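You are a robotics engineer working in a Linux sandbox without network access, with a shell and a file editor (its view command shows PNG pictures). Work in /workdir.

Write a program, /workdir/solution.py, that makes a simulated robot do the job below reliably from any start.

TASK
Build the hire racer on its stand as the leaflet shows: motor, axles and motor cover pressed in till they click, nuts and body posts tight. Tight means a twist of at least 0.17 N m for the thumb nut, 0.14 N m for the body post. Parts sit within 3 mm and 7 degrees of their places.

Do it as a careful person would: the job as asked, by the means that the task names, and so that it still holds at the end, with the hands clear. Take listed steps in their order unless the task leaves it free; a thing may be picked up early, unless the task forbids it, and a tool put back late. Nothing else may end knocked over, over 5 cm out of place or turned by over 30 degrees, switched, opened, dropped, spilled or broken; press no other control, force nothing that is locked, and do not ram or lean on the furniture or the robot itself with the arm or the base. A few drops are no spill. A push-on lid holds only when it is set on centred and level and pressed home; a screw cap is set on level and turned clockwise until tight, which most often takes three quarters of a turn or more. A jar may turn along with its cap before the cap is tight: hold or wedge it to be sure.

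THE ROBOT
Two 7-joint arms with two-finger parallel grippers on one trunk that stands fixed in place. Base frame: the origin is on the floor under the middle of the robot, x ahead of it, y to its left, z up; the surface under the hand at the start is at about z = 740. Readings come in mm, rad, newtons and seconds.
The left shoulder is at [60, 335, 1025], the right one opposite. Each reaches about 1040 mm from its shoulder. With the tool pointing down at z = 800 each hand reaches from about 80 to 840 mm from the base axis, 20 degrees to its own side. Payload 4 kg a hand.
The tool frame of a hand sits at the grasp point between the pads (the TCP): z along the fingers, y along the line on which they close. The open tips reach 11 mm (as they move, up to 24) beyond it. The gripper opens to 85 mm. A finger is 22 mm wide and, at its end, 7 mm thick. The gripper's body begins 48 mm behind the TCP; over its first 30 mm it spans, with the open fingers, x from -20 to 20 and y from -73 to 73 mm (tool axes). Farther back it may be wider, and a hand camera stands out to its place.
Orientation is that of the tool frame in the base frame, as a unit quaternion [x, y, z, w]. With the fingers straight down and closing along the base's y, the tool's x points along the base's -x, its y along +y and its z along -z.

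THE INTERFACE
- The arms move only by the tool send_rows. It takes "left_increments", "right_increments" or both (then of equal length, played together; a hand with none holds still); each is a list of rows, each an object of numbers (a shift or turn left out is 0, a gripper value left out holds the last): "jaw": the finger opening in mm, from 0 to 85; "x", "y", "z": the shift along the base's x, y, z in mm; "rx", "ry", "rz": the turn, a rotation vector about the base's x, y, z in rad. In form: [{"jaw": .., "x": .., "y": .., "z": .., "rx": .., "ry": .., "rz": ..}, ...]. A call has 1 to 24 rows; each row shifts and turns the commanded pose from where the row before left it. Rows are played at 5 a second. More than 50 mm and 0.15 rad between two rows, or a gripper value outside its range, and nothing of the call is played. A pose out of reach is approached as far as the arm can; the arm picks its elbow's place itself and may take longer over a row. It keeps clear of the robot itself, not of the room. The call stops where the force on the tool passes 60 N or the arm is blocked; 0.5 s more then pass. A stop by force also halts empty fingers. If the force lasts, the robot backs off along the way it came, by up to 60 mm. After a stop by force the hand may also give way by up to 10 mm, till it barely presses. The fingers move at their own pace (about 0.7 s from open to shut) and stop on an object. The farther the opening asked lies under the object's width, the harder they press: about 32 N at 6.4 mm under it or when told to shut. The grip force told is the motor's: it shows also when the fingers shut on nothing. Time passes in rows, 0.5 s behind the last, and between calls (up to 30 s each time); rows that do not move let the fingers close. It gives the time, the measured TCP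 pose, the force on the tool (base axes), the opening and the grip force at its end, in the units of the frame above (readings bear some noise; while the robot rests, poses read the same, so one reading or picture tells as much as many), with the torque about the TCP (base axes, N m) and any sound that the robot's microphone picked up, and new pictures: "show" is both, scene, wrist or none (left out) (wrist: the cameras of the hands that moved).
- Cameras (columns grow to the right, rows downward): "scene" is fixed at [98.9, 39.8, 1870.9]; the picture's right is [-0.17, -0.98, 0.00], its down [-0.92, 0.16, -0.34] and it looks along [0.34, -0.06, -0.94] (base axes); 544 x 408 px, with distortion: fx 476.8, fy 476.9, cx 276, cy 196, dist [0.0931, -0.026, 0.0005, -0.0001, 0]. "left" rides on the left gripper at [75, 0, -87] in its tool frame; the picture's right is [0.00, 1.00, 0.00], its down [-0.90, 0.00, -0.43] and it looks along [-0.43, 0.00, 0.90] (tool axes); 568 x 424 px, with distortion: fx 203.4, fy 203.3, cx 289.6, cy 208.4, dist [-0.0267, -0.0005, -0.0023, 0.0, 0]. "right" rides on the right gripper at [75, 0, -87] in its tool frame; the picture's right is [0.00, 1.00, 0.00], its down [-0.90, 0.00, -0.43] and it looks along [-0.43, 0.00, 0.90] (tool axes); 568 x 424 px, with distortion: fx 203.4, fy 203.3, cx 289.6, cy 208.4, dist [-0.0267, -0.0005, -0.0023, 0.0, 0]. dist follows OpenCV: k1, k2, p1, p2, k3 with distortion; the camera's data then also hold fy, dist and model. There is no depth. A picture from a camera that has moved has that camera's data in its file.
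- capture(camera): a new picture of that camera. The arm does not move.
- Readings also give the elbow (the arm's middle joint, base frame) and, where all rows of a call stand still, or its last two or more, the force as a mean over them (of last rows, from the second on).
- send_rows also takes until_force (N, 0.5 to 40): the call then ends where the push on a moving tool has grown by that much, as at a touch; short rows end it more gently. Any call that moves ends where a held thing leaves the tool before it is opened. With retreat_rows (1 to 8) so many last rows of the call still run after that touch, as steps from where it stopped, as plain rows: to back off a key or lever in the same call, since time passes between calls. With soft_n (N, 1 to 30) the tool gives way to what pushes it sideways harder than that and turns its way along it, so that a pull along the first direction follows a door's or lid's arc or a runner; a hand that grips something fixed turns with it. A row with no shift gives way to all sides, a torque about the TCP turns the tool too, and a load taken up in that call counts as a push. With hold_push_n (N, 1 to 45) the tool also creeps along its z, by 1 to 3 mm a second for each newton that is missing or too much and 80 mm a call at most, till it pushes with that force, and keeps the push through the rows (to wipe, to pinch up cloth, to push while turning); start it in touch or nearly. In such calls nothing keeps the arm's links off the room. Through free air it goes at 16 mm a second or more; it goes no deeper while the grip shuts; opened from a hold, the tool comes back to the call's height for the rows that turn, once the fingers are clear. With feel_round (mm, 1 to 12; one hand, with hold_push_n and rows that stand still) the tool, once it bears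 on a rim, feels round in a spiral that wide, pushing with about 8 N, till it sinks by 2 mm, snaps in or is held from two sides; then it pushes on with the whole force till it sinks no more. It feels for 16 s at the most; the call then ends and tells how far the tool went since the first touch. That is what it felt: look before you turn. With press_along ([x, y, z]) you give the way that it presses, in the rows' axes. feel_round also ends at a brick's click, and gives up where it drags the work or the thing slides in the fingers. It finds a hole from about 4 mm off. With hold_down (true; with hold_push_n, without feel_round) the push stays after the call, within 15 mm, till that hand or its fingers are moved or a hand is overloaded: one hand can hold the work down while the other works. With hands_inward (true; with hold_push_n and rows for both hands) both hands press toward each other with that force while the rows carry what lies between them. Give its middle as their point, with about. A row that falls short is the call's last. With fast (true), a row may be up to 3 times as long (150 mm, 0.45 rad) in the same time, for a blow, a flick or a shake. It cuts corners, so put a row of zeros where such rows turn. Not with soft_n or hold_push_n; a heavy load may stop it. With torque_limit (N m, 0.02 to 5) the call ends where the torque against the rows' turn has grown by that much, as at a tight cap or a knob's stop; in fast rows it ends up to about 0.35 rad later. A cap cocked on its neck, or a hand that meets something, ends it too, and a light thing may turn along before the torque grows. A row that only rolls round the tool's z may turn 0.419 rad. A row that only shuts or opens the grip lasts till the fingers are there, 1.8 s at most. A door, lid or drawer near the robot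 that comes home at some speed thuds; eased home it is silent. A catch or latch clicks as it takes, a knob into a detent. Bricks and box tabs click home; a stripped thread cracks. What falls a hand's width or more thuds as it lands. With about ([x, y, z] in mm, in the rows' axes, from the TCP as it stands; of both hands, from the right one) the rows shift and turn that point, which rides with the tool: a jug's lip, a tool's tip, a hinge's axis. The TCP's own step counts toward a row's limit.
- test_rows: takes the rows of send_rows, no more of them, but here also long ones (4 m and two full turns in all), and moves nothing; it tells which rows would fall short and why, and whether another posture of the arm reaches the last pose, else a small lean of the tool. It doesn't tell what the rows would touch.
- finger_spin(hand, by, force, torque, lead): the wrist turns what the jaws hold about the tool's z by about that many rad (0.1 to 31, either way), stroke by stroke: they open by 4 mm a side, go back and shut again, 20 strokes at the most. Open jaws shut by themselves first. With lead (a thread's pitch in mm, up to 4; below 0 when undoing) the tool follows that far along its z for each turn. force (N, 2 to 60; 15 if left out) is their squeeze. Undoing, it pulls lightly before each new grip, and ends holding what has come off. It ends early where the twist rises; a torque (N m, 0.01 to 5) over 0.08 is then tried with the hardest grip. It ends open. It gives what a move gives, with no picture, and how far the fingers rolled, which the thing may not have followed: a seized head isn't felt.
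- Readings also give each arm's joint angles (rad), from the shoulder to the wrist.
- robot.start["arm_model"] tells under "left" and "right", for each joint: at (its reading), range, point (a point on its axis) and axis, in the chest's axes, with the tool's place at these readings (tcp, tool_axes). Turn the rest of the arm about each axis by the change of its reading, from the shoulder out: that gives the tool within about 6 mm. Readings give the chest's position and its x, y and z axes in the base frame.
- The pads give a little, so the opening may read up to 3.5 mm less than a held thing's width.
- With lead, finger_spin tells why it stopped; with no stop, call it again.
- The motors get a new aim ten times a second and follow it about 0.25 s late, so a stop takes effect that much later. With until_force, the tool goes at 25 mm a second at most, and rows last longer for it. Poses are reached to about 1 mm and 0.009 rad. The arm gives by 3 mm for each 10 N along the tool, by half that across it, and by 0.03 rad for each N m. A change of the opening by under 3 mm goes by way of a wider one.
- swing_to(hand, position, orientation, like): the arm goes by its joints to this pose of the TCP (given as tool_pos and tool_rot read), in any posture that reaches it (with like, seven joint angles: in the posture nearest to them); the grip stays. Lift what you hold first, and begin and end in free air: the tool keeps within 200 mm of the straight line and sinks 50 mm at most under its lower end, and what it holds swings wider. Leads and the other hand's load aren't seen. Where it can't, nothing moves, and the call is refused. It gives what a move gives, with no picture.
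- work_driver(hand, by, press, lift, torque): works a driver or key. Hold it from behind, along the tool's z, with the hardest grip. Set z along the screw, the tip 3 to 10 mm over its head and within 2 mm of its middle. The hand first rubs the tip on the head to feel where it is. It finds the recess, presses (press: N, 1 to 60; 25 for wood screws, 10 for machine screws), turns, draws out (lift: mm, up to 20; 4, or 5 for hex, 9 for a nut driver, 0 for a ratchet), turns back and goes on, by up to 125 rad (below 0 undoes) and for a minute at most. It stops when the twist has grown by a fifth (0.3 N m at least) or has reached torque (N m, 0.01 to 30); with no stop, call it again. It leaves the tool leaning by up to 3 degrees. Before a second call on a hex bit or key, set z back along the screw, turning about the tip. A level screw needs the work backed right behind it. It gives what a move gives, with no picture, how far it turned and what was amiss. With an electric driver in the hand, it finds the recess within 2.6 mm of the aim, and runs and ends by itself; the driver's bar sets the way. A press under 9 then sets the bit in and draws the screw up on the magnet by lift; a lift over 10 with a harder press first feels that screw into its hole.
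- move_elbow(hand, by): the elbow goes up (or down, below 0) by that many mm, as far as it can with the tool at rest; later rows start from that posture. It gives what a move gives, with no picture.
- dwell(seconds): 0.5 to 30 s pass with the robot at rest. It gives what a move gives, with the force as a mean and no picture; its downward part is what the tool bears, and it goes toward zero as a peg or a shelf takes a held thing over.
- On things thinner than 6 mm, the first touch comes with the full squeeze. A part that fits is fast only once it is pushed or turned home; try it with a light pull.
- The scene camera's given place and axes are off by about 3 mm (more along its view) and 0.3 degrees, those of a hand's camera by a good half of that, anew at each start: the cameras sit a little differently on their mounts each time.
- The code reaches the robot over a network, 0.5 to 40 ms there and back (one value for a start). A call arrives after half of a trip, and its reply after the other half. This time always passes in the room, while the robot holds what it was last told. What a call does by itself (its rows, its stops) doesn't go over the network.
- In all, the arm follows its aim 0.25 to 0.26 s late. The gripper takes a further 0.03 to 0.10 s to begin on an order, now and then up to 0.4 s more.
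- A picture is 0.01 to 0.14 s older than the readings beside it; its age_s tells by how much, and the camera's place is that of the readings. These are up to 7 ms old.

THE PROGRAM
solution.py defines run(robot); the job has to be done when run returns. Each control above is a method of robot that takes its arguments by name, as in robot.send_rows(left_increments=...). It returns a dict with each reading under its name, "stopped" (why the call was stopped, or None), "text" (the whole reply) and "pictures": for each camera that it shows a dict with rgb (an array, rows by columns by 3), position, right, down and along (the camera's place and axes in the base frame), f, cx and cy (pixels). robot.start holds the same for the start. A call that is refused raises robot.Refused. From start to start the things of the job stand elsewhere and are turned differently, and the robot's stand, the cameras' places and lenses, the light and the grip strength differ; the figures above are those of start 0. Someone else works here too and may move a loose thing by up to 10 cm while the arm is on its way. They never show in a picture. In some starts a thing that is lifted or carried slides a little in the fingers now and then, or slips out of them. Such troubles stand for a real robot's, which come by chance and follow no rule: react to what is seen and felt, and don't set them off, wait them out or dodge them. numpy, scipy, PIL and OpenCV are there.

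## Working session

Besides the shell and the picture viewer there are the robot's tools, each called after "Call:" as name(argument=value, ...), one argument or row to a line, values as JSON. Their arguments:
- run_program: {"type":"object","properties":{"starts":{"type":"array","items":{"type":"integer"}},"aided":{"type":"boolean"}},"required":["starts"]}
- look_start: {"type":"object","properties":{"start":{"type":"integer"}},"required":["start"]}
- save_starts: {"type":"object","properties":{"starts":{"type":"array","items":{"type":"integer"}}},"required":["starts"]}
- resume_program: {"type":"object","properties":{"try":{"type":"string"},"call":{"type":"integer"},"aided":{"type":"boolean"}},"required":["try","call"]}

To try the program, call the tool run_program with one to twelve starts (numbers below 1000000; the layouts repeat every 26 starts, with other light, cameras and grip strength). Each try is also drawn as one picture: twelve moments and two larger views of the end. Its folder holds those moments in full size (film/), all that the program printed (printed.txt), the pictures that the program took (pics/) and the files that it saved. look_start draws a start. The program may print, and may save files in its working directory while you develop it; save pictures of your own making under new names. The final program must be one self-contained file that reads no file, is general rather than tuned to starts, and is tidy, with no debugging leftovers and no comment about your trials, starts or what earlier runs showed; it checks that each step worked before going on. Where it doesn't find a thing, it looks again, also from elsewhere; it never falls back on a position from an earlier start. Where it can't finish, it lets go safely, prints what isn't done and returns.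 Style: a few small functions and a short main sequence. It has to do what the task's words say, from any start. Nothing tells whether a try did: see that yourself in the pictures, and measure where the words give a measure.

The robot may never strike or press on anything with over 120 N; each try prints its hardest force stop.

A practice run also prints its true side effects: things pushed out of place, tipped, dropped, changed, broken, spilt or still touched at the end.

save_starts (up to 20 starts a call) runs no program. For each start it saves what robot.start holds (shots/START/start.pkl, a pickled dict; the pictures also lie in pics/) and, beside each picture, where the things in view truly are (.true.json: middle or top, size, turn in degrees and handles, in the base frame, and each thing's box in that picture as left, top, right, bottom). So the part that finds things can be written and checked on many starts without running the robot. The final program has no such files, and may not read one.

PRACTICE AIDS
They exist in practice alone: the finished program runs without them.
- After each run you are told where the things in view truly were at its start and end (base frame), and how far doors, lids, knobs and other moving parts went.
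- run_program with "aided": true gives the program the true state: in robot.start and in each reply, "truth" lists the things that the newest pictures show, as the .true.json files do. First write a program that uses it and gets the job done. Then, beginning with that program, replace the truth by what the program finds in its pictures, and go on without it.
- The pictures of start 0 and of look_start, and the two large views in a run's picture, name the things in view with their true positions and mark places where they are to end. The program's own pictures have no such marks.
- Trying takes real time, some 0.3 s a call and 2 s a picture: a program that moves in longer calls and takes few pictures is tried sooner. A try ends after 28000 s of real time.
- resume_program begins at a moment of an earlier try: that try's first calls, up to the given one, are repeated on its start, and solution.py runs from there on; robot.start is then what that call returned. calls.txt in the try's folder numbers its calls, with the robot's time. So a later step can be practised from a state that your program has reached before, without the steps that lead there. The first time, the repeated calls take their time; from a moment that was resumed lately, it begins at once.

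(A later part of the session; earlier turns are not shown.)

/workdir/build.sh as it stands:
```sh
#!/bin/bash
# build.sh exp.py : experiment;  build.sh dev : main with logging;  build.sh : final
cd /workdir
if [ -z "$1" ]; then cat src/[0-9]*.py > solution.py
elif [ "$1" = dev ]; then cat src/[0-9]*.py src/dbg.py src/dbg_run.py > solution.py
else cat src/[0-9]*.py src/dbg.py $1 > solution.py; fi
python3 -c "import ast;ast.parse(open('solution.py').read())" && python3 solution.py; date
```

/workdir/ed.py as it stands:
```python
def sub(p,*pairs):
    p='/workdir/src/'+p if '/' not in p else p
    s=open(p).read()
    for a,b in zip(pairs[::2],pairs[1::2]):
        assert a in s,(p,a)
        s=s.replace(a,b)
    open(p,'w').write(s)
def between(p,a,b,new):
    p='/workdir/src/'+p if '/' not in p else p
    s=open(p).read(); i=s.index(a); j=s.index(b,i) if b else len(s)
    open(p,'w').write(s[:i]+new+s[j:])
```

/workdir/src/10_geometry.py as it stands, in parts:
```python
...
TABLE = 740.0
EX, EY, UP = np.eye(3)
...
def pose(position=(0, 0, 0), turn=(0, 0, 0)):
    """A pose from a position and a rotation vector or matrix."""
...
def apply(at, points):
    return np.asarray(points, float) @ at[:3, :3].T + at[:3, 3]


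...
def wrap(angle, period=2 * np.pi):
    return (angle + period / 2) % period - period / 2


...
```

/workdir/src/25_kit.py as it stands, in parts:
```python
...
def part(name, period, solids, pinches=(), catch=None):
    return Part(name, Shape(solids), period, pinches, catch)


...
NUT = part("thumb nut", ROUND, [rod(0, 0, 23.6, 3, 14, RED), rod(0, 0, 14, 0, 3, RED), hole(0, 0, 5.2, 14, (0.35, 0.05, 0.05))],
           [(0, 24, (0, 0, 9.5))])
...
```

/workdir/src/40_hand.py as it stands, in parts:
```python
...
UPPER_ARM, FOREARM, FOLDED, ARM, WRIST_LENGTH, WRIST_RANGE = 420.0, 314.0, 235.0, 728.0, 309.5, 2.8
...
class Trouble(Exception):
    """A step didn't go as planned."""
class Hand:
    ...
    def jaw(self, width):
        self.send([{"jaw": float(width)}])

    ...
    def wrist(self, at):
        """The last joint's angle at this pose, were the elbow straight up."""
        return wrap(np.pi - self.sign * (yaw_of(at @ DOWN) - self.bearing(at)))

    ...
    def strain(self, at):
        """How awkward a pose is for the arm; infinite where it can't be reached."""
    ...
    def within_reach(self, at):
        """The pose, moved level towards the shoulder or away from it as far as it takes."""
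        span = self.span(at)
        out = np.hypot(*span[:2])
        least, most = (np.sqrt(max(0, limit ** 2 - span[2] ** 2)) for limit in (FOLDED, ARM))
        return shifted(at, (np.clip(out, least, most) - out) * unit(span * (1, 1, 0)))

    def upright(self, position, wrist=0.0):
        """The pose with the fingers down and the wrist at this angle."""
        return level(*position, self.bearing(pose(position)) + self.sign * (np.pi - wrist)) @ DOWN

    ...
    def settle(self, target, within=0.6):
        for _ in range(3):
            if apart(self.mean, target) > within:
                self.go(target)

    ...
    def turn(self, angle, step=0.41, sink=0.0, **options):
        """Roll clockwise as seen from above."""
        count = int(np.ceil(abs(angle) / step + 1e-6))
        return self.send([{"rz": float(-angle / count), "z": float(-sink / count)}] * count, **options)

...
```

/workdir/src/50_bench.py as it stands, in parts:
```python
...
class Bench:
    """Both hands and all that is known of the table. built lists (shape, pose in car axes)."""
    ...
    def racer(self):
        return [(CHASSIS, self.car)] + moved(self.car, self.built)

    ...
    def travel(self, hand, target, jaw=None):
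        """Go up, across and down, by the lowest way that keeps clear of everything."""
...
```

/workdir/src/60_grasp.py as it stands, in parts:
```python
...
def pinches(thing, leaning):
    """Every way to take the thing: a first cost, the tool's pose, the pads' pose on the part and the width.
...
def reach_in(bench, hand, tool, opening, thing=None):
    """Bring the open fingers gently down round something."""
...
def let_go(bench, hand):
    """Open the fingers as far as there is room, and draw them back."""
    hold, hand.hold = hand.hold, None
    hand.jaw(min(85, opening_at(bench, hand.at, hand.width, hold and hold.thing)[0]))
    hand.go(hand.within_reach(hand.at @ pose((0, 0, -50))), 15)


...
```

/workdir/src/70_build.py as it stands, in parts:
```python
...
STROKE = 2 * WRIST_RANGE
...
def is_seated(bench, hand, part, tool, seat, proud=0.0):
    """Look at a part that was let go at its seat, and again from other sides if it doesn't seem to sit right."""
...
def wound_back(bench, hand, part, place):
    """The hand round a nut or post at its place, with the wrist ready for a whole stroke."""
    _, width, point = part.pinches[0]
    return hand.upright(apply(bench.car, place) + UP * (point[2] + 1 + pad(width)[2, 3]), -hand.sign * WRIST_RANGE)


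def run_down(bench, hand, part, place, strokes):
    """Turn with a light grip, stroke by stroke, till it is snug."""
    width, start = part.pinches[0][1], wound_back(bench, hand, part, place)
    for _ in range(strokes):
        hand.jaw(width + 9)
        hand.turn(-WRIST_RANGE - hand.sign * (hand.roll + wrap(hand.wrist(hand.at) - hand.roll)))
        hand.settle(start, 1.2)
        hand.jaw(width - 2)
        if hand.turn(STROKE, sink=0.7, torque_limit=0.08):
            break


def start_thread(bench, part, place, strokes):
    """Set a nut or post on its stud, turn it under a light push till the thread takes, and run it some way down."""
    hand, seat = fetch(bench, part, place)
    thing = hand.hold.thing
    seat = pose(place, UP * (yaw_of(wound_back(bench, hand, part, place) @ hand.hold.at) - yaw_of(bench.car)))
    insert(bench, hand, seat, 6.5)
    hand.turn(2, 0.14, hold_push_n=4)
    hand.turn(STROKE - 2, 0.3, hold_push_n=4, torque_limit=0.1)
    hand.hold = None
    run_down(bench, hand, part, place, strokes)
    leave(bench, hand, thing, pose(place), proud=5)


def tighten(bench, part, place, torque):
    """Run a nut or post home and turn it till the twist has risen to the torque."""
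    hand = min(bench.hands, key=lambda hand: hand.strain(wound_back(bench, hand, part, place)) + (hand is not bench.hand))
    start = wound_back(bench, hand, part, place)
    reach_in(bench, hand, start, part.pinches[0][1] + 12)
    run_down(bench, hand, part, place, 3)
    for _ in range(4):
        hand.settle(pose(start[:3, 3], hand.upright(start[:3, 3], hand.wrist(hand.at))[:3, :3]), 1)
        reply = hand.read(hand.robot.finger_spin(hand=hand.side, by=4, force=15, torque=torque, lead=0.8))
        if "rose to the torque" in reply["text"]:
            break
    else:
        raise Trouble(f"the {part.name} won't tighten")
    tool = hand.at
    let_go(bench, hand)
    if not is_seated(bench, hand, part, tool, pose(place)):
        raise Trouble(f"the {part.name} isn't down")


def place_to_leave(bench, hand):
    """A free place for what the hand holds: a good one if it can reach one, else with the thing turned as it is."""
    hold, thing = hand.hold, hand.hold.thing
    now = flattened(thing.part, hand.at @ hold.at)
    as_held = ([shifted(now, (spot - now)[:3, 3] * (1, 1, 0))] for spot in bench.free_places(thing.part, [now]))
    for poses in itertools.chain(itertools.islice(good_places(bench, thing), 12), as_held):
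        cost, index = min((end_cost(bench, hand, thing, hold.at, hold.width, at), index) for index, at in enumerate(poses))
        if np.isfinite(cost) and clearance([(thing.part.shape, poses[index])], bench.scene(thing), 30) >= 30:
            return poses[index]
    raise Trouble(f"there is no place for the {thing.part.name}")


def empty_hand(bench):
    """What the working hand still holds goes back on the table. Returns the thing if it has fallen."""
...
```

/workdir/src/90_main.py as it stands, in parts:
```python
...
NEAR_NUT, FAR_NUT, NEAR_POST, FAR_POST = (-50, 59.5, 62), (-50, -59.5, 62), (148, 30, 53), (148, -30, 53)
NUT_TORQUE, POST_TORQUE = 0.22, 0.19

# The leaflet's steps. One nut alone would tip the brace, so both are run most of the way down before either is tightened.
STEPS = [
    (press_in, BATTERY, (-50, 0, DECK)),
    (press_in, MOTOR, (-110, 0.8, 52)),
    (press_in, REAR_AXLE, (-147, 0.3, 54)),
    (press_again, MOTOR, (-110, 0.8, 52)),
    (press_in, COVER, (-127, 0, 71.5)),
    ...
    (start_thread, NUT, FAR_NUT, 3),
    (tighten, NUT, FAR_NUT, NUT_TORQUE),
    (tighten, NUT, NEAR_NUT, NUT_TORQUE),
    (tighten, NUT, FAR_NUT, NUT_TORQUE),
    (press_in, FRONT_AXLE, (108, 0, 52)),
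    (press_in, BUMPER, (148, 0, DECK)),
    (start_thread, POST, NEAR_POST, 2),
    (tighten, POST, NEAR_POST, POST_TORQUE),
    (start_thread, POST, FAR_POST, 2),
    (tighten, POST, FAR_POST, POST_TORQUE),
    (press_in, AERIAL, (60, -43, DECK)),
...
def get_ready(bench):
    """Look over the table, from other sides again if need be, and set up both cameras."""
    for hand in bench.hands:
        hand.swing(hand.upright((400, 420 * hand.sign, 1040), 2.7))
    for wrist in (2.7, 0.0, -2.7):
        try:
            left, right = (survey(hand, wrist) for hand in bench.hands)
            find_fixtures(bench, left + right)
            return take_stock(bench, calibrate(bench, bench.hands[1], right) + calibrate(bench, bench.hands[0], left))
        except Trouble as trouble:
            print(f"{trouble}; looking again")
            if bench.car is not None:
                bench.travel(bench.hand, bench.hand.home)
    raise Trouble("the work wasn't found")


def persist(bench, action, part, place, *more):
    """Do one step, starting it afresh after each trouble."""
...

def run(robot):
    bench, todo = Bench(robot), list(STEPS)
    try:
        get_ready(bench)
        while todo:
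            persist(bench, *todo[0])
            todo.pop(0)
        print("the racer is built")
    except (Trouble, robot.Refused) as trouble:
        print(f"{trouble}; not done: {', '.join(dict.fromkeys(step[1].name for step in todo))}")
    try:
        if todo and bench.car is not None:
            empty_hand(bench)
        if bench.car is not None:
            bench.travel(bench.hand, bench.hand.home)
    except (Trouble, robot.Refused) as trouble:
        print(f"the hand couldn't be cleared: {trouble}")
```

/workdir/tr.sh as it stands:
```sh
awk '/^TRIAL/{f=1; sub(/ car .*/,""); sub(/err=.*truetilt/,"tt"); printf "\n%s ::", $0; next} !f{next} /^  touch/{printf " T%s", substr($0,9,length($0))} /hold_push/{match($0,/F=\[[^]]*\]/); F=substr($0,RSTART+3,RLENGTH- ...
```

```bash
cd /workdir; python3 - <<'E'
from ed import *
between('70_build.py','def run_down(','def start_thread(','''def stroke(bench, hand, part, place, jaw, angle, step, torque):
    """Wind the wrist back, grip afresh and turn. True if the twist has risen to the torque."""
    hand.jaw(part.pinches[0][1] + 9)
    hand.turn(-WRIST_RANGE - hand.sign * (hand.roll + wrap(hand.wrist(hand.at) - hand.roll)))
    hand.settle(wound_back(bench, hand, part, place), 1.2)
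    hand.jaw(jaw)
    return "torque" in (hand.turn(angle, step, sink=angle / 8, torque_limit=torque) or "")


def run_down(bench, hand, part, place, strokes):
    """Spin a nut or post down its stud with a light grip."""
    for _ in range(strokes):
        if stroke(bench, hand, part, place, part.pinches[0][1] - 2, STROKE, 0.41, 0.08):
            break


''')
between('70_build.py','def tighten(','def place_to_leave(','''def tighten(bench, part, place, torque, strokes):
    """Run a nut or post home, turn it with the hardest grip till the twist has reached the torque, and then a little more."""
    hand = min(bench.hands, key=lambda hand: hand.strain(wound_back(bench, hand, part, place)) + (hand is not bench.hand))
    reach_in(bench, hand, wound_back(bench, hand, part, place), part.pinches[0][1] + 9)
    run_down(bench, hand, part, place, strokes)
    if not any(stroke(bench, hand, part, place, 0, 2.3, 0.1, 1.08 * torque) for _ in range(10)):
        raise Trouble(f"the {part.name} won't tighten")
    stroke(bench, hand, part, place, 0, 1.1, 0.05, 1.6 * torque)
    tool = hand.at
    let_go(bench, hand)
    if not is_seated(bench, hand, part, tool, pose(place)):
        raise Trouble(f"the {part.name} isn't down")


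''')
sub('90_main.py','NUT_TORQUE, POST_TORQUE = 0.22, 0.19','NUT_TORQUE, POST_TORQUE = 0.17, 0.14',
'''# The leaflet's steps. One nut alone would tip the brace, so both are run most of the way down before either is tightened.''',
'''# The leaflet's steps. One nut alone would tip the brace, so both are run most of the way down before either is tightened;
# tightening one then eases the other, so each is tightened twice.''',
'''    (tighten, NUT, FAR_NUT, NUT_TORQUE),
    (tighten, NUT, NEAR_NUT, NUT_TORQUE),
    (tighten, NUT, FAR_NUT, NUT_TORQUE),
''','''    (tighten, NUT, FAR_NUT, NUT_TORQUE, 2),
    (tighten, NUT, NEAR_NUT, NUT_TORQUE, 2),
    (tighten, NUT, FAR_NUT, NUT_TORQUE, 0),
    (tighten, NUT, NEAR_NUT, NUT_TORQUE, 0),
''','NEAR_POST, POST_TORQUE)','NEAR_POST, POST_TORQUE, 2)','FAR_POST, POST_TORQUE)','FAR_POST, POST_TORQUE, 2)')
E
ls runs/021_start118 runs/021_start118/film | head -40
```

```text
runs/021_start118:
calls.txt
film
film.png
log.txt
pics
printed.txt
shots.pkl
solution.py

runs/021_start118/film:
00_0s.png
01_50s.png
02_100s.png
03_173s.png
04_241s.png
05_334s.png
06_529s.png
07_728s.png
08_971s.png
09_1137s.png
10_1333s.png
11_1493s.png
```

View /workdir/runs/021_start118/film.png

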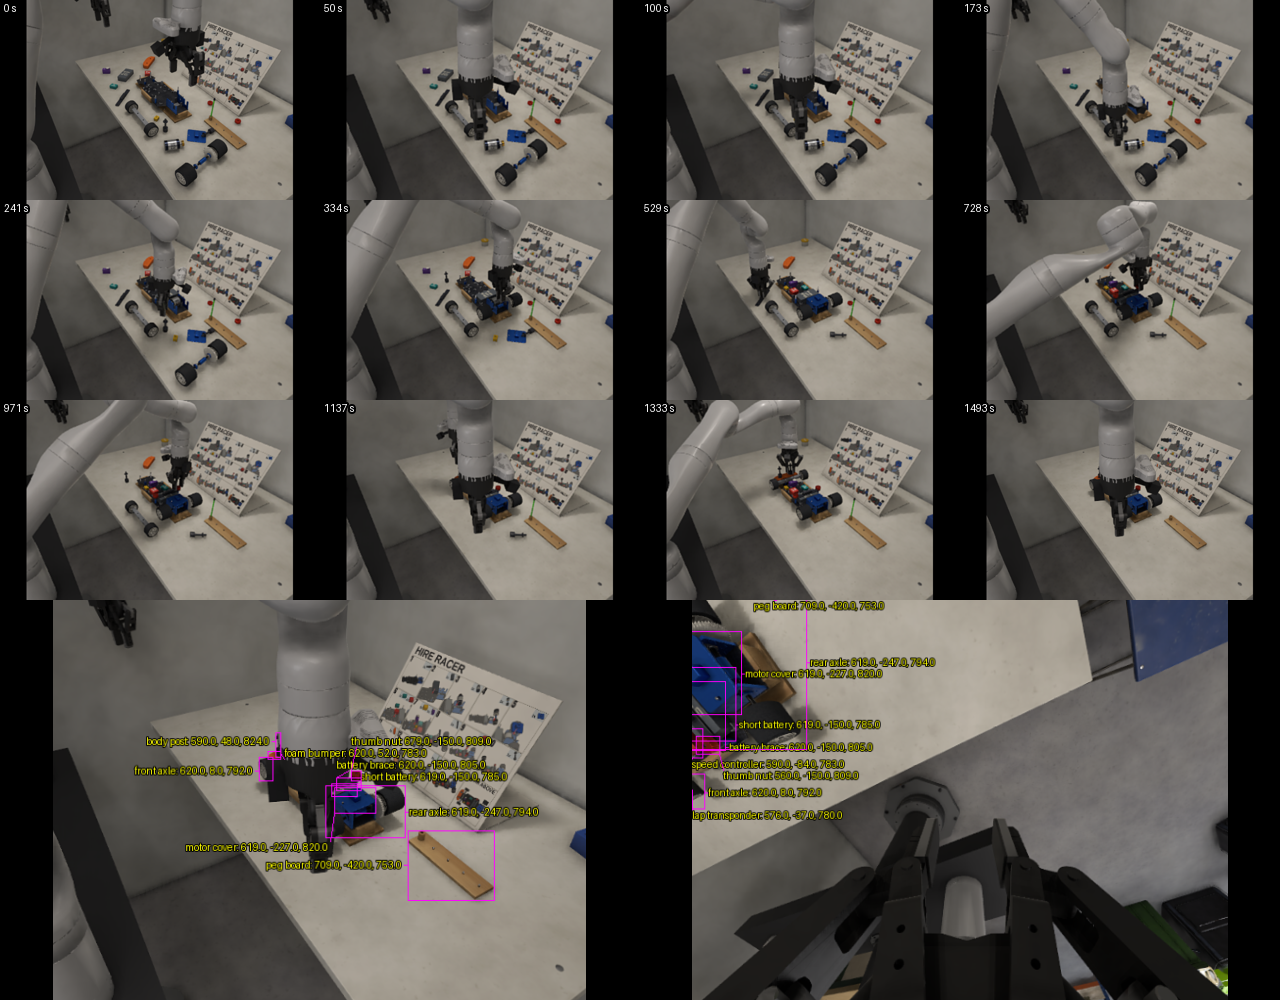

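```bash
cd /workdir; python3 - <<'E'
from ed import *
between('90_main.py','def run(robot):',None,'''def stand_clear(bench):
    """End with empty fingers, well above the racer."""
    if bench.hand.hold:
        empty_hand(bench)
    bench.travel(bench.hand, bench.hand.within_reach(bench.hand.upright(apply(bench.car, 300 * UP))), jaw=85)


def run(robot):
    bench, todo = Bench(robot), list(STEPS)
    try:
        get_ready(bench)
        while todo:
            persist(bench, *todo[0])
            todo.pop(0)
        print("the racer is built")
    except (Trouble, robot.Refused) as trouble:
        print(f"{trouble}; not done: {', '.join(dict.fromkeys(step[1].name for step in todo))}")
    try:
        if bench.car is not None:
            stand_clear(bench)
    except (Trouble, robot.Refused) as trouble:
        print(f"the hand couldn't be cleared: {trouble}")
''')
sub('90_main.py','''    if bench.hand.hold:
        empty_hand(bench)
''','''    if bench.hand.at[2, 3] < TABLE + 130 or bench.hand.hold:
        empty_hand(bench)
''')
sub('dbg_run.py','    bench.travel(bench.hand, bench.hand.home)','    stand_clear(bench)')
E
sed -n 1,60p src/10_geometry.py; ./build.sh dev
```

```text
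import copy
import functools
import itertools
from collections import namedtuple

import cv2
import numpy as np
from scipy.ndimage import maximum_filter1d
from scipy.optimize import least_squares
from scipy.spatial.transform import Rotation

TABLE = 740.0
EX, EY, UP = np.eye(3)
ROUND, HALF, WHOLE = np.pi / 12, np.pi, 2 * np.pi


# ---------------------------------------------------------------- poses (4 x 4, mm)

def unit(v):
    v = np.asarray(v, float)
    return v / np.linalg.norm(v, axis=-1, keepdims=True)


def pose(position=(0, 0, 0), turn=(0, 0, 0)):
    """A pose from a position and a rotation vector or matrix."""
    out = np.eye(4)
    turn = np.asarray(turn, float)
    out[:3, :3] = turn if turn.ndim == 2 else Rotation.from_rotvec(turn).as_matrix()
    out[:3, 3] = position
    return out


def level(x, y, z, yaw=0.0):
    return pose((x, y, z), UP * yaw)


def shifted(at, by):
    return pose(by) @ at


def spun(at, angle):
    """The pose turned about the upright through its origin."""
    return pose(at[:3, 3], level(0, 0, 0, angle)[:3, :3] @ at[:3, :3])


def apply(at, points):
    return np.asarray(points, float) @ at[:3, :3].T + at[:3, 3]


def inverse(at):
    return pose(-at[:3, :3].T @ at[:3, 3], at[:3, :3].T)


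def gap(a, b):
    """The shift and the turn, in base axes, that lead from pose a to pose b."""
    return b[:3, 3] - a[:3, 3], Rotation.from_matrix(b[:3, :3] @ a[:3, :3].T).as_rotvec()


def apart(a, b):
    """How far two poses are apart in mm, with 0.01 rad taken for 1 mm."""
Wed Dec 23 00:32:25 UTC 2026
```

```bash
cd /workdir; python3 - <<'E'
from ed import *
sub('90_main.py','''    if bench.hand.at[2, 3] < TABLE + 130 or bench.hand.hold:
        empty_hand(bench)
''','''    empty_hand(bench)
''')
E
./build.sh dev
```

```text
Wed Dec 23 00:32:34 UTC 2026
```

Call:
run_program(
  starts=[146,145,154,126],
  aided=true,
)

```text
start 146: the program ran to its end; ended at 1281 s after 848 calls; force stops 0; side effects: none; picture: runs/023_start146/film.png
truly, at the start (base frame, mm): short battery middle [274.0, -3.0, 752.0], turned 15.0 degrees; steering servo middle [318.0, 206.0, 756.0], turned 111.0 degrees; speed controller middle [230.0, 307.0, 750.0], turned -123.0 degrees; radio receiver middle [289.0, 146.0, 748.0], turned 141.0 degrees; lap transponder middle [448.0, 95.0, 747.0], turned 107.0 degrees; battery brace middle [531.0, 14.0, 747.0], turned 71.0 degrees; foam bumper middle [576.0, 253.0, 750.0], turned 80.0 degrees; aerial tube middle [624.0, -292.0, 803.0], turned -82.0 degrees; electric motor middle [376.0, -400.0, 758.0], turned -100.0 degrees; rear axle middle [322.0, -483.0, 768.0], turned -92.0 degrees; front axle middle [270.0, -218.0, 766.0], turned 7.0 degrees; motor cover middle [452.0, -315.0, 748.0], turned 80.0 degrees; thumb nut middle [474.0, -205.0, 749.0], turned 72.0 degrees; thumb nut middle [444.0, -617.0, 747.0], turned 59.0 degrees; body post middle [267.0, -357.0, 771.0], turned 147.0 degrees; body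 post middle [555.0, -158.0, 771.0], turned 119.0 degrees
truly, at the end (base frame, mm): short battery middle [420.0, -150.0, 785.0], turned -90.0 degrees; steering servo middle [421.0, -28.0, 789.0], turned -90.0 degrees; speed controller middle [391.0, -84.0, 783.0], turned -90.0 degrees; radio receiver middle [451.0, -84.0, 781.0], turned 90.0 degrees; lap transponder middle [378.0, -37.0, 780.0], turned 90.0 degrees; battery brace middle [420.0, -150.0, 805.0], turned 0.0 degrees; foam bumper middle [421.0, 51.0, 783.0], turned 180.0 degrees; aerial tube middle [465.0, -41.0, 828.0], turned -45.0 degrees; electric motor middle [428.0, -210.0, 792.0], turned -90.0 degrees; rear axle middle [419.0, -247.0, 794.0], turned -90.0 degrees; front axle middle [420.0, 8.0, 792.0], turned 90.0 degrees; motor cover middle [419.0, -227.0, 820.0], turned 90.0 degrees; thumb nut middle [360.0, -149.0, 809.0], turned -164.0 degrees; thumb nut middle [479.0, -150.0, 809.0], turned -18.0 degrees; body post middle [451.0, 48.0, 824.0], turned 29.0 degrees; body post middle [391.0, 48.0, 824.0], turned 63.0 degrees
the racer is built

start 145: the program ran to its end; ended at 1397 s after 901 calls; force stops 0; side effects: none; picture: runs/023_start145/film.png
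truly, at the start (base frame, mm): short battery middle [631.0, 146.0, 752.0], turned -157.0 degrees; steering servo middle [400.0, 120.0, 756.0], turned 127.0 degrees; speed controller middle [606.0, 477.0, 750.0], turned 165.0 degrees; radio receiver middle [441.0, 420.0, 748.0], turned 145.0 degrees; lap transponder middle [628.0, 397.0, 747.0], turned -53.0 degrees; battery brace middle [581.0, 285.0, 747.0], turned 13.0 degrees; foam bumper middle [378.0, 230.0, 750.0], turned 118.0 degrees; aerial tube middle [609.0, -193.0, 803.0], turned -90.0 degrees; electric motor middle [428.0, -225.0, 758.0], turned -97.0 degrees; rear axle middle [452.0, -352.0, 768.0], turned -81.0 degrees; front axle middle [373.0, -81.0, 766.0], turned 19.0 degrees; motor cover middle [741.0, -340.0, 748.0], turned -86.0 degrees; thumb nut middle [650.0, -62.0, 747.0], turned 33.0 degrees; thumb nut middle [679.0, 23.0, 747.0], turned 115.0 degrees; body post middle [588.0, -349.0, 779.0], turned -23.0 degrees; body post middle [642.0, -137.0, 771.0], turned -141.0 degrees
truly, at the end (base frame, mm): short battery middle [520.0, -1.0, 785.0], turned -90.0 degrees; steering servo middle [520.0, 121.0, 789.0], turned -90.0 degrees; speed controller middle [491.0, 65.0, 783.0], turned 90.0 degrees; radio receiver middle [551.0, 65.0, 781.0], turned 90.0 degrees; lap transponder middle [477.0, 111.0, 780.0], turned -90.0 degrees; battery brace middle [520.0, 0.0, 805.0], turned 0.0 degrees; foam bumper middle [521.0, 200.0, 783.0], turned 180.0 degrees; aerial tube middle [566.0, 109.0, 828.0], turned -60.0 degrees; electric motor middle [529.0, -61.0, 792.0], turned -90.0 degrees; rear axle middle [520.0, -98.0, 794.0], turned -90.0 degrees; front axle middle [520.0, 157.0, 792.0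], turned 90.0 degrees; motor cover middle [520.0, -78.0, 820.0], turned -90.0 degrees; thumb nut middle [579.0, -1.0, 809.0], turned -96.0 degrees; thumb nut middle [460.0, 0.0, 809.0], turned 113.0 degrees; body post middle [550.0, 197.0, 824.0], turned -70.0 degrees; body post middle [490.0, 197.0, 824.0], turned 125.0 degrees
the fingers missed the receiver; trying again
the speed controller slipped from the fingers; trying again
the racer is built

start 154: the program ran to its end; ended at 1576 s after 1046 calls; force stops 0; side effects: none; picture: runs/023_start154/film.png
truly, at the start (base frame, mm): short battery middle [792.0, 335.0, 752.0], turned -3.0 degrees; steering servo middle [624.0, 542.0, 756.0], turned -4.0 degrees; speed controller middle [497.0, 513.0, 750.0], turned -17.0 degrees; radio receiver middle [547.0, 284.0, 748.0], turned -16.0 degrees; lap transponder middle [474.0, 318.0, 747.0], turned 142.0 degrees; battery brace middle [656.0, 138.0, 747.0], turned -95.0 degrees; foam bumper middle [615.0, 376.0, 750.0], turned -2.0 degrees; aerial tube middle [740.0, -177.0, 803.0], turned -92.0 degrees; electric motor middle [459.0, -202.0, 758.0], turned -94.0 degrees; rear axle middle [500.0, -331.0, 768.0], turned -90.0 degrees; front axle middle [445.0, -11.0, 766.0], turned 5.0 degrees; motor cover middle [640.0, -190.0, 748.0], turned 116.0 degrees; thumb nut middle [692.0, -36.0, 747.0], turned -145.0 degrees; thumb nut middle [648.0, -394.0, 747.0], turned -173.0 degrees; body post middle [464.0, -262.0, 771.0], turned -58.0 degrees; body post middle [399.0, -396.0, 771.0], turned 73.0 degrees
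truly, at the end (base frame, mm): short battery middle [570.0, 0.0, 785.0], turned -90.0 degrees; steering servo middle [570.0, 122.0, 789.0], turned -90.0 degrees; speed controller middle [541.0, 66.0, 783.0], turned -90.0 degrees; radio receiver middle [601.0, 65.0, 781.0], turned 90.0 degrees; lap transponder middle [527.0, 112.0, 780.0], turned 90.0 degrees; battery brace middle [571.0, -1.0, 805.0], turned 180.0 degrees; foam bumper middle [571.0, 200.0, 783.0], turned 180.0 degrees; aerial tube middle [615.0, 108.0, 828.0], turned -60.0 degrees; electric motor middle [579.0, -60.0, 792.0], turned -90.0 degrees; rear axle middle [570.0, -97.0, 794.0], turned -90.0 degrees; front axle middle [571.0, 158.0, 792.0], turned -90.0 degrees; motor cover middle [570.0, -77.0, 820.0], turned 90.0 degrees; thumb nut middle [510.0, 0.0, 809.0], turned 80.0 degrees; thumb nut middle [629.0, 0.0, 809.0], turned 82.0 degrees; body post middle [601.0, 198.0, 824.0], turned -161.0 degrees; body post middle [541.0, 198.0, 824.0], turned 13.0 degrees
the fingers missed the transponder; trying again
the servo slipped from the fingers; trying again
the racer is built

start 126: the program ran to its end; ended at 1323 s after 904 calls; force stops 0; side effects: none; picture: runs/023_start126/film.png
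truly, at the start (base frame, mm): short battery middle [430.0, 457.0, 752.0], turned -11.0 degrees; steering servo middle [285.0, 384.0, 756.0], turned 10.0 degrees; speed controller middle [436.0, 181.0, 750.0], turned 178.0 degrees; radio receiver middle [308.0, 50.0, 748.0], turned 86.0 degrees; lap transponder middle [518.0, 227.0, 747.0], turned 170.0 degrees; battery brace middle [315.0, 207.0, 747.0], turned 15.0 degrees; foam bumper middle [572.0, 279.0, 750.0], turned -91.0 degrees; aerial tube middle [528.0, -334.0, 803.0], turned -96.0 degrees; electric motor middle [354.0, -266.0, 758.0], turned -64.0 degrees; rear axle middle [352.0, -420.0, 768.0], turned -62.0 degrees; front axle middle [277.0, -100.0, 766.0], turned -19.0 degrees; motor cover middle [529.0, -81.0, 748.0], turned -162.0 degrees; thumb nut middle [612.0, -497.0, 747.0], turned 41.0 degrees; thumb nut middle [505.0, -243.0, 747.0], turned -134.0 degrees; body post middle [578.0, -199.0, 771.0], turned 74.0 degrees; body post middle [641.0, -266.0, 771.0], turned -11.0 degrees
truly, at the end (base frame, mm): short battery middle [420.0, -100.0, 785.0], turned -90.0 degrees; steering servo middle [420.0, 22.0, 789.0], turned -90.0 degrees; speed controller middle [391.0, -34.0, 783.0], turned 90.0 degrees; radio receiver middle [451.0, -34.0, 781.0], turned 90.0 degrees; lap transponder middle [377.0, 12.0, 780.0], turned 90.0 degrees; battery brace middle [421.0, -100.0, 805.0], turned 0.0 degrees; foam bumper middle [419.0, 101.0, 783.0], turned 179.0 degrees; aerial tube middle [463.0, 11.0, 828.0], turned -59.0 degrees; electric motor middle [429.0, -160.0, 792.0], turned -90.0 degrees; rear axle middle [420.0, -197.0, 794.0], turned -90.0 degrees; front axle middle [420.0, 58.0, 792.0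], turned -90.0 degrees; motor cover middle [420.0, -177.0, 820.0], turned -90.0 degrees; thumb nut middle [480.0, -100.0, 809.0], turned -44.0 degrees; thumb nut middle [361.0, -100.0, 809.0], turned -177.0 degrees; body post middle [390.0, 98.0, 824.0], turned 8.0 degrees; body post middle [450.0, 98.0, 824.0], turned -68.0 degrees
the thumb nut has shifted in the fingers; trying again
the racer is built
```

```bash
cd /workdir; for r in 146 145 154 126; do echo == $r; grep -E "^(TORQUE|TROUBLE|CRASH|END)" runs/023_start$r/log.txt | cut -c1-100; grep -ih "crack\|thud\|pop" runs/023_start$r/log.txt | grep -o "heard.*" | sort | uniq -c; done
```

```text
== 146
TORQUE thumb nut (-50, 59.5, 62) turned 0.01 stopped in row 2 (right hand): the torque grew by the a
TORQUE thumb nut (-50, -59.5, 62) turned 0.01 stopped in row 2 (right hand): the torque grew by the 
TORQUE body post (148, 30, 53) turned 0.00 stopped in row 2 (right hand): the torque grew by the amo
TORQUE body post (148, -30, 53) turned 0.01 stopped in row 3 (right hand): the torque grew by the am
END t=1281 call 848 cpu 65
== 145
TROUBLE t=280 call 188: the fingers missed the receiver
TROUBLE t=353 call 246: the speed controller slipped from the fingers
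TORQUE thumb nut (-50, 59.5, 62) turned 0.07 stopped in row 4 (right hand): the torque grew by the a
TORQUE thumb nut (-50, -59.5, 62) turned 0.49 None
TORQUE body post (148, 30, 53) turned 0.04 stopped in row 3 (left hand): the torque grew by the amou
TORQUE body post (148, -30, 53) turned 0.31 stopped in row 17 (left hand): the torque grew by the am
END t=1397 call 901 cpu 64
== 154
TROUBLE t=395 call 274: the fingers missed the transponder
TROUBLE t=467 call 331: the servo slipped from the fingers
TORQUE thumb nut (-50, 59.5, 62) turned 0.03 stopped in row 3 (right hand): the torque grew by the a
TORQUE thumb nut (-50, -59.5, 62) turned 0.01 stopped in row 3 (right hand): the torque grew by the 
TORQUE body post (148, 30, 53) turned 0.02 stopped in row 3 (left hand): the torque grew by the amou
TORQUE body post (148, -30, 53) turned 0.03 stopped in row 3 (left hand): the torque grew by the amo
END t=1576 call 1046 cpu 99
      1 heard: thud | stopped in row 12 (left hand): the held thing left the tool; the commanded pose is now the measured one
== 126
TROUBLE t=509 call 399: the thumb nut has shifted in the fingers
TROUBLE t=522 call 405: the thumb nut has shifted in the fingers
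TORQUE thumb nut (-50, 59.5, 62) turned 0.01 stopped in row 3 (right hand): the torque grew by the a
TORQUE thumb nut (-50, -59.5, 62) turned 0.01 stopped in row 3 (right hand): the torque grew by the 
TORQUE body post (148, 30, 53) turned 0.01 stopped in row 3 (right hand): the torque grew by the amo
TORQUE body post (148, -30, 53) turned 0.01 stopped in row 3 (right hand): the torque grew by the am
END t=1323 call 904 cpu 53
      1 heard: pop
```

```bash
cd /workdir; for r in 146 145 154 126; do echo == $r; awk '/^STEP/{ if ($3=="tighten") printf "\n%s %s %s: ", $2,$4,$5; f=($3=="tighten")} /^TORQUE/{f=0} f && /torque_limit/{ match($0,/torque_limit.: [0-9.]+/); tl=substr($0,RSTART+15,5); match($0,/g=[0-9.]+/); g=substr($0,RSTART,RLENGTH); s="-"; if (match($0,/stopped in row [0-9]+/)) s=substr($0,RSTART+15,RLENGTH-15) ($0~/torque grew/?"T":"L"); printf "[%s %s %s] ", tl, g, s }' runs/023_start$r/log.txt | sed 's/}[^ ]* / /g'; echo; done
```

```text
== 146

12 thumb nut: [0.08 g=5.8 -] [0.08 g=5.5 -] [0.183 g=36.3 -] [0.183 g=37.1 19T] [0.272 g=37.3 11T] 
13 thumb nut: [0.08 g=5.8 -] [0.08 g=4.3 -] [0.183 g=37.3 -] [0.183 g=36.9 -] [0.183 g=37.1 20T] [0.272 g=37.5 9T] 
14 thumb nut: [0.183 g=37.2 14T] [0.272 g=36.9 15T] 
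15 thumb nut: [0.183 g=36.4 2T] [0.272 g=36.4 5T] 
19 body post: [0.08 g=7.8 -] [0.08 g=8.1 9T] [0.151 g=37.0 3T] [0.224 g=36.6 3T] 
21 body post: [0.08 g=7.6 -] [0.08 g=6.8 10T] [0.151 g=36.3 3T] [0.224 g=36.5 3T] 
== 145

12 thumb nut: [0.08 g=7.6 -] [0.08 g=4.4 -] [0.183 g=24.4 -] [0.183 g=24.8 -] [0.183 g=24.7 -] [0.183 g=25.0 10T] [0.272 g=25.3 16T] 
13 thumb nut: [0.08 g=5.8 -] [0.08 g=6.5 -] [0.183 g=24.7 -] [0.183 g=24.9 -] [0.183 g=24.8 12T] [0.272 g=24.8 18T] 
14 thumb nut: [0.183 g=24.6 3T] [0.272 g=24.6 16T] 
15 thumb nut: [0.183 g=25.1 5T] [0.272 g=24.8 -] 
19 body post: [0.08 g=7.3 -] [0.08 g=8.7 -] [0.151 g=25.2 3T] [0.224 g=24.2 -] 
21 body post: [0.08 g=6.9 -] [0.08 g=7.6 -] [0.151 g=24.9 8T] [0.224 g=24.6 3T] 
== 154

12 thumb nut: [0.08 g=3.2 -] [0.08 g=3.7 -] [0.183 g=35.7 -] [0.183 g=35.2 23T] [0.272 g=35.7 6T] 
13 thumb nut: [0.08 g=5.6 -] [0.08 g=4.1 -] [0.183 g=36.0 -] [0.183 g=35.8 -] [0.183 g=35.4 17T] [0.272 g=36.2 9T] 
14 thumb nut: [0.183 g=36.0 18T] [0.272 g=36.0 15T] 
15 thumb nut: [0.183 g=36.4 3T] [0.272 g=36.5 6T] 
19 body post: [0.08 g=8.8 -] [0.08 g=6.3 9T] [0.151 g=35.3 3T] [0.224 g=36.2 4T] 
21 body post: [0.08 g=7.7 -] [0.08 g=7.3 9T] [0.151 g=35.7 3T] [0.224 g=35.5 9T] 
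== 126

12 thumb nut: [0.08 g=10.6 -] [0.08 g=7.1 -] [0.183 g=40.7 -] [0.183 g=40.9 14T] [0.272 g=41.6 11T] 
13 thumb nut: [0.08 g=11.1 -] [0.08 g=4.6 -] [0.183 g=40.6 -] [0.183 g=40.8 -] [0.183 g=40.8 6T] [0.272 g=40.8 12T] 
14 thumb nut: [0.183 g=40.8 15T] [0.272 g=41.4 15T] 
15 thumb nut: [0.183 g=40.8 2T] [0.272 g=40.6 2T] 
19 body post: [0.08 g=10.8 -] [0.08 g=10.8 8T] [0.151 g=40.6 3T] [0.224 g=40.2 3T] 
21 body post: [0.08 g=7.1 -] [0.08 g=9.2 8T] [0.151 g=41.1 3T] [0.224 g=40.6 3T] 
```

```bash
cd /workdir; cat t11.py; python3 t11.py 023_start145 023_start146 023_start154 023_start126 2>&1 | cut -c1-200 | head -70
```

```text
import pickle,sys
for run in sys.argv[1:]:
    D=pickle.load(open(f'runs/{run}/shots.pkl','rb')); last=None; print('==',run)
    for s in D['shots']:
        T=s['truth']; T=T.get('things',[]) if isinstance(T,dict) else T
        n=sorted([(t['centre'][0],t['yaw'],t['centre'][2],t['tilt']) for t in T if t['name']=='thumb nut' and 805<t['centre'][2]<816])
        br=[(t['centre'][2],t['tilt'],t['foot_top_z']) for t in T if t['name']=='battery brace']
        row=[x[1:] for x in n]
        if n and row!=last: print(s['call'],round(s['t']),s['tag'][:9],row,br); last=row
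== 023_start145
418 584 10 thumb  [(-80.0, 811.0, 0)] [(805.0, 0, [798.0, 812.0])]
468 679 11 thumb  [(-80.0, 811.0, 0), (-115.0, 811.0, 0)] [(805.0, 0, [798.0, 812.0])]
509 764 12 thumb  [(-80.0, 811.0, 0), (-97.0, 809.0, 0)] [(806.0, 1, [798.0, 814.0])]
545 841 13 thumb  [(114.0, 809.0, 0), (-97.0, 809.0, 0)] [(805.0, 0, [798.0, 812.0])]
579 885 15 thumb  [(112.0, 809.0, 0), (-97.0, 809.0, 0)] [(805.0, 0, [798.0, 812.0])]
614 934 17 bumper [(113.0, 809.0, 0), (-97.0, 809.0, 0)] [(805.0, 0, [798.0, 812.0])]
716 1108 19 body p [(113.0, 809.0, 0), (-96.0, 809.0, 0)] [(805.0, 0, [798.0, 812.0])]
== 023_start146
400 567 10 thumb  [(99.0, 811.0, 0)] [(805.0, 0, [798.0, 812.0])]
444 650 11 thumb  [(99.0, 811.0, 0), (-121.0, 811.0, 0)] [(805.0, 0, [798.0, 812.0])]
473 716 12 thumb  [(99.0, 811.0, 0), (82.0, 809.0, 0)] [(806.0, 1, [798.0, 814.0])]
506 786 13 thumb  [(-168.0, 809.0, 0), (82.0, 809.0, 0)] [(805.0, 0, [798.0, 812.0])]
521 811 14 thumb  [(-168.0, 809.0, 0), (-18.0, 809.0, 0)] [(805.0, 0, [798.0, 812.0])]
537 828 15 thumb  [(-164.0, 809.0, 0), (-17.0, 809.0, 0)] [(805.0, 0, [798.0, 812.0])]
== 023_start154
446 645 10 thumb  [(-46.0, 811.0, 0)] [(805.0, 0, [798.0, 812.0])]
490 732 11 thumb  [(-46.0, 811.0, 0), (-24.0, 811.0, 0)] [(805.0, 0, [798.0, 812.0])]
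521 805 12 thumb  [(-47.0, 811.0, 0), (-166.0, 809.0, 0)] [(806.0, 1, [798.0, 814.0])]
553 877 13 thumb  [(80.0, 809.0, 0), (-167.0, 809.0, 0)] [(805.0, 0, [798.0, 812.0])]
570 905 14 thumb  [(80.0, 809.0, 0), (82.0, 809.0, 0)] [(805.0, 0, [798.0, 812.0])]
== 023_start126
455 620 10 thumb  [(43.0, 811.0, 0)] [(805.0, 0, [798.0, 812.0])]
505 711 11 thumb  [(44.0, 811.0, 0), (-169.0, 811.0, 0)] [(805.0, 0, [798.0, 812.0])]
537 779 12 thumb  [(44.0, 811.0, 0), (59.0, 809.0, 0)] [(806.0, 1, [798.0, 814.0])]
572 846 13 thumb  [(-177.0, 809.0, 0), (58.0, 809.0, 0)] [(805.0, 0, [798.0, 812.0])]
588 871 14 thumb  [(-177.0, 809.0, 0), (-44.0, 809.0, 0)] [(805.0, 0, [798.0, 812.0])]
638 933 17 bumper [(-178.0, 809.0, 0), (-44.0, 809.0, 0)] [(805.0, 0, [798.0, 812.0])]
666 964 17 bumper [(-177.0, 809.0, 0), (-43.0, 809.0, 0)] [(805.0, 0, [798.0, 812.0])]
829 1231 21 body p [(-176.0, 809.0, 0), (-43.0, 809.0, 0)] [(805.0, 0, [798.0, 812.0])]
```

```bash
cd /workdir; awk '/^STEP 12 /{f=1} /^STEP 16 /{f=0} f' runs/023_start145/log.txt | grep -E "STEP|torque_limit|\[0.0\]" | sed 's/stopped in row/STOP/; s/(right hand).*//; s/ q7=[^ ]*//; s/^ *\.* *//; s/  */ /g' | cut -c1-200; echo; tail -42 runs/023_start145/log.txt | grep -E "TORQUE|torque_limit|\[0.0\]" | sed 's/stopped in row/STOP/; s/(right hand).*//; s/ q7=[^ ]*//; s/^ *\.* *//; s/  */ /g' | cut -c1-200
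```

```text
STEP 12 tighten thumb nut t=679 call 468 cpu 48
475 t=694 r 14r [0 0 -0.7 -5.6] {'torque_limit': 0.08} -> [579.1 -0.5 831.2 52.1 0.3] F=[3.7 -0.4 0.2] M=[0.01 -0.03 0.03] w=23.9 g=7.6 
479 t=707 r 14r [0 0 -0.7 -5.6] {'torque_limit': 0.08} -> [579.0 -0.4 831.2 52.3 0.1] F=[-0.5 -0.8 -0.3] M=[-0.01 -0.02 0.02] w=23.2 g=4.4 
482 t=715 r 1r [0 0 0 0] [0.0] -> [578.3 -0.4 831.9 13.4 0.2] F=[1.3 -0.7 0.4] M=[-0.01 0.01 0.01] w=24.1 g=24.2 
483 t=720 r 24r [0 0 -0.3 -2.3] {'torque_limit': 0.1836} -> [579.1 -0.3 831.6 -118.7 0.3] F=[1.8 0.6 -0.4] M=[-0.01 0.01 -0.02] w=24.1 g=24.4 
486 t=725 r 1r [0 0 0 0] [0.0] -> [578.4 -0.8 831.1 13.6 0.2] F=[0.3 -0.8 -0.6] M=[-0.02 0.0 0.01] w=23.5 g=25.1 
487 t=730 r 24r [0 0 -0.3 -2.3] {'torque_limit': 0.1836} -> [578.9 -0.4 830.8 -118.2 0.1] F=[3.0 -1.0 0.9] M=[0.01 -0.02 -0.03] w=23.5 g=24.8 
492 t=736 r 1r [0 0 0 0] [0.0] -> [579.0 -1.1 832.1 13.3 0.2] F=[0.3 1.4 0.5] M=[0.0 0.01 -0.01] w=24.3 g=24.6 
493 t=741 r 24r [0 0 -0.3 -2.3] {'torque_limit': 0.1836} -> [579.6 -0.6 831.9 -118.4 0.1] F=[0.9 1.3 -0.1] M=[0.01 -0.05 -0.01] w=24.3 g=24.7 
498 t=748 r 1r [0 0 0 0] [0.0] -> [578.4 -0.5 830.8 13.0 0.5] F=[-0.6 -0.7 0.7] M=[-0.03 -0.03 0.0] w=23.8 g=24.6 
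499 t=750 r 24r [0 0 -0.3 -2.3] {'torque_limit': 0.1836} -> [578.5 -0.1 830.5 -29.5 0.4] F=[0.4 1.1 0.4] M=[0.03 -0.02 -0.07] w=23.8 g=25.0 STOP 10 
503 t=754 r 1r [0 0 0 0] [0.0] -> [579.3 -0.4 831.7 13.1 0.3] F=[0.1 -1.0 0.1] M=[0.02 -0.03 -0.03] w=23.9 g=24.7 
504 t=759 r 23r [0 0 -0.1 -1.1] {'torque_limit': 0.272} -> [579.3 -0.5 831.1 -26.8 0.2] F=[-1.2 1.2 -0.1] M=[0.0 0.0 0.0] w=23.9 g=25.3 STOP 16 
STEP 13 tighten thumb nut t=764 call 509 cpu 48
516 t=777 r 14r [0 0 -0.7 -5.6] {'torque_limit': 0.08} -> [460.3 -0.7 832.1 59.2 0.4] F=[-2.1 -1.2 2.6] M=[-0.03 0.03 0.03] w=23.4 g=5.8 
521 t=793 r 14r [0 0 -0.7 -5.6] {'torque_limit': 0.08} -> [459.7 1.0 832.0 59.7 0.4] F=[1.9 -1.4 1.9] M=[-0.03 -0.03 0.02] w=23.7 g=6.5 
524 t=800 r 1r [0 0 0 0] [0.0] -> [459.6 0.6 831.9 20.7 0.3] F=[-0.2 0.1 0.7] M=[-0.03 -0.03 -0.03] w=24.0 g=24.4 
525 t=805 r 24r [0 0 -0.3 -2.3] {'torque_limit': 0.1836} -> [459.6 0.5 831.6 -111.3 0.3] F=[3.1 0.3 1.3] M=[0.03 0.01 0.03] w=24.0 g=24.7 
529 t=810 r 1r [0 0 0 0] [0.0] -> [459.0 0.3 832.6 20.0 0.4] F=[-0.6 0.4 2.7] M=[0.02 0.03 0.02] w=23.4 g=24.5 
530 t=816 r 24r [0 0 -0.3 -2.3] {'torque_limit': 0.1836} -> [460.1 0.8 832.6 -111.8 0.5] F=[0.1 1.2 -0.2] M=[0.03 0.02 0.04] w=23.4 g=24.9 
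533 t=821 r 1r [0 0 0 0] [0.0] -> [460.0 0.5 832.1 20.5 0.4] F=[-0.7 1.8 0.8] M=[0.08 -0.03 0.02] w=24.2 g=24.9 
534 t=825 r 24r [0 0 -0.3 -2.3] {'torque_limit': 0.1836} -> [460.0 0.3 831.9 -41.9 0.5] F=[-1.0 0.4 -0.2] M=[-0.01 0.03 -0.04] w=23.2 g=24.8 STOP 12 
538 t=829 r 1r [0 0 0 0] [0.0] -> [459.6 0.2 831.8 20.7 0.2] F=[0.2 0.8 0.5] M=[0.04 -0.01 -0.01] w=23.2 g=24.9 
539 t=835 r 23r [0 0 -0.1 -1.1] {'torque_limit': 0.272} -> [459.5 0.7 831.7 -26.1 0.2] F=[-0.4 0.7 -0.3] M=[0.02 0.01 0.01] w=23.7 g=24.8 STOP 18 
STEP 14 tighten thumb nut t=841 call 545 cpu 49
551 t=848 r 1r [0 0 0 0] [0.0] -> [578.6 -1.0 831.9 13.3 0.0] F=[-0.9 -1.4 -1.0] M=[-0.05 0.01 0.0] w=23.7 g=25.0 
552 t=849 r 24r [0 0 -0.3 -2.3] {'torque_limit': 0.1836} -> [578.2 -1.1 831.9 6.3 0.3] F=[-0.3 -0.1 -0.3] M=[-0.08 0.0 -0.02] w=23.3 g=24.6 STOP 3 
555 t=852 r 1r [0 0 0 0] [0.0] -> [579.4 -0.6 832.7 13.0 0.2] F=[1.3 1.4 3.2] M=[-0.03 -0.01 -0.07] w=23.4 g=24.6 
556 t=857 r 23r [0 0 -0.1 -1.1] {'torque_limit': 0.272} -> [578.0 -0.7 831.9 -26.2 0.3] F=[0.2 1.1 0.6] M=[-0.04 0.05 0.05] w=23.4 g=24.6 STOP 16 
STEP 15 tighten thumb nut t=861 call 561 cpu 49
568 t=869 r 1r [0 0 0 0] [0.0] -> [460.6 0.9 832.1 20.9 0.2] F=[-0.5 1.4 0.3] M=[-0.05 -0.04 0.01] w=23.8 g=25.1 
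569 t=870 r 24r [0 0 -0.3 -2.3] {'torque_limit': 0.1836} -> [460.8 0.8 832.0 5.7 0.2] F=[-0.5 -1.5 0.3] M=[-0.05 0.02 0.03] w=23.4 g=25.1 STOP 5 
573 t=873 r 1r [0 0 0 0] [0.0] -> [459.2 0.2 832.3 20.1 0.1] F=[-0.9 2.2 0.5] M=[0.05 -0.01 0.05] w=24.1 g=24.6 
574 t=880 r 23r [0 0 -0.1 -1.1] {'torque_limit': 0.272} -> [459.9 0.2 831.3 -42.8 0.2] F=[2.5 2.6 0.4] M=[0.04 -0.08 0.1] w=24.1 g=24.8 

866 t=1341 r 1r [0 0 0 0] [0.0] -> [459.6 -1.3 831.2 -140.1 0.4] F=[0.1 0.8 0.5] M=[0.06 0.07 -0.03] w=23.0 g=24.7 
867 t=1343 r 24r [0 0 0.0 -0.46] {'torque_limit': 0.18} -> [459.2 -1.3 831.3 -143.9 0.5] F=[-0.7 0.6 0.1] M=[-0.02 0.06 0.02] w=23.0 g=24.7 STOP 4 
TORQUE thumb nut (-50, 59.5, 62) turned 0.07 STOP 4 
874 t=1350 r 1r [0 0 0 0] [0.0] -> [578.5 -1.0 832.9 -147.4 0.2] F=[-0.1 1.4 0.9] M=[0.03 0.02 -0.07] w=23.8 g=23.8 
875 t=1356 r 24r [0 0 0.0 -0.46] {'torque_limit': 0.18} -> [578.1 -0.9 832.4 -173.5 0.3] F=[0.0 2.6 1.6] M=[-0.02 0.01 0.17] w=23.0 g=24.8 
876 t=1357 r 2r [0 0 0.0 -0.04] {'torque_limit': 0.18} -> [577.7 -1.1 832.4 -175.5 0.5] F=[0.4 3.0 1.1] M=[0.01 0.02 0.23] w=23.4 g=25.2 
TORQUE thumb nut (-50, -59.5, 62) turned 0.49 None
885 t=1373 l 1r [0 0 0 0] [0.0] -> [489.1 197.9 822.6 162.4 0.3] F=[-0.3 1.7 1.7] M=[-0.09 0.07 0.08] w=19.5 g=25.0 
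886 t=1375 l 24r [0 0 0.0 -0.46] {'torque_limit': 0.15} -> [489.8 197.8 822.7 160.1 0.3] F=[-0.5 1.0 -0.3] M=[0.03 -0.01 0.03] w=19.5 g=24.6 STOP 3 (left hand): the torque grew by the amount asked; th
TORQUE body post (148, 30, 53) turned 0.04 STOP 3 (left hand): the torque grew by the amount asked; the commanded pose is now the measured one
895 t=1385 l 1r [0 0 0 0] [0.0] -> [548.9 197.9 823.6 164.4 0.1] F=[-0.5 3.1 0.0] M=[0.12 -0.05 -0.02] w=20.0 g=24.9 
896 t=1390 l 24r [0 0 0.0 -0.46] {'torque_limit': 0.15} -> [549.1 198.0 823.3 146.6 0.2] F=[-0.9 1.5 1.3] M=[-0.03 -0.02 -0.02] w=19.4 g=24.9 STOP 17 (left hand): the torque grew by the amount asked; 
TORQUE body post (148, -30, 53) turned 0.31 STOP 17 (left hand): the torque grew by the amount asked; the commanded pose is now the measured one
```

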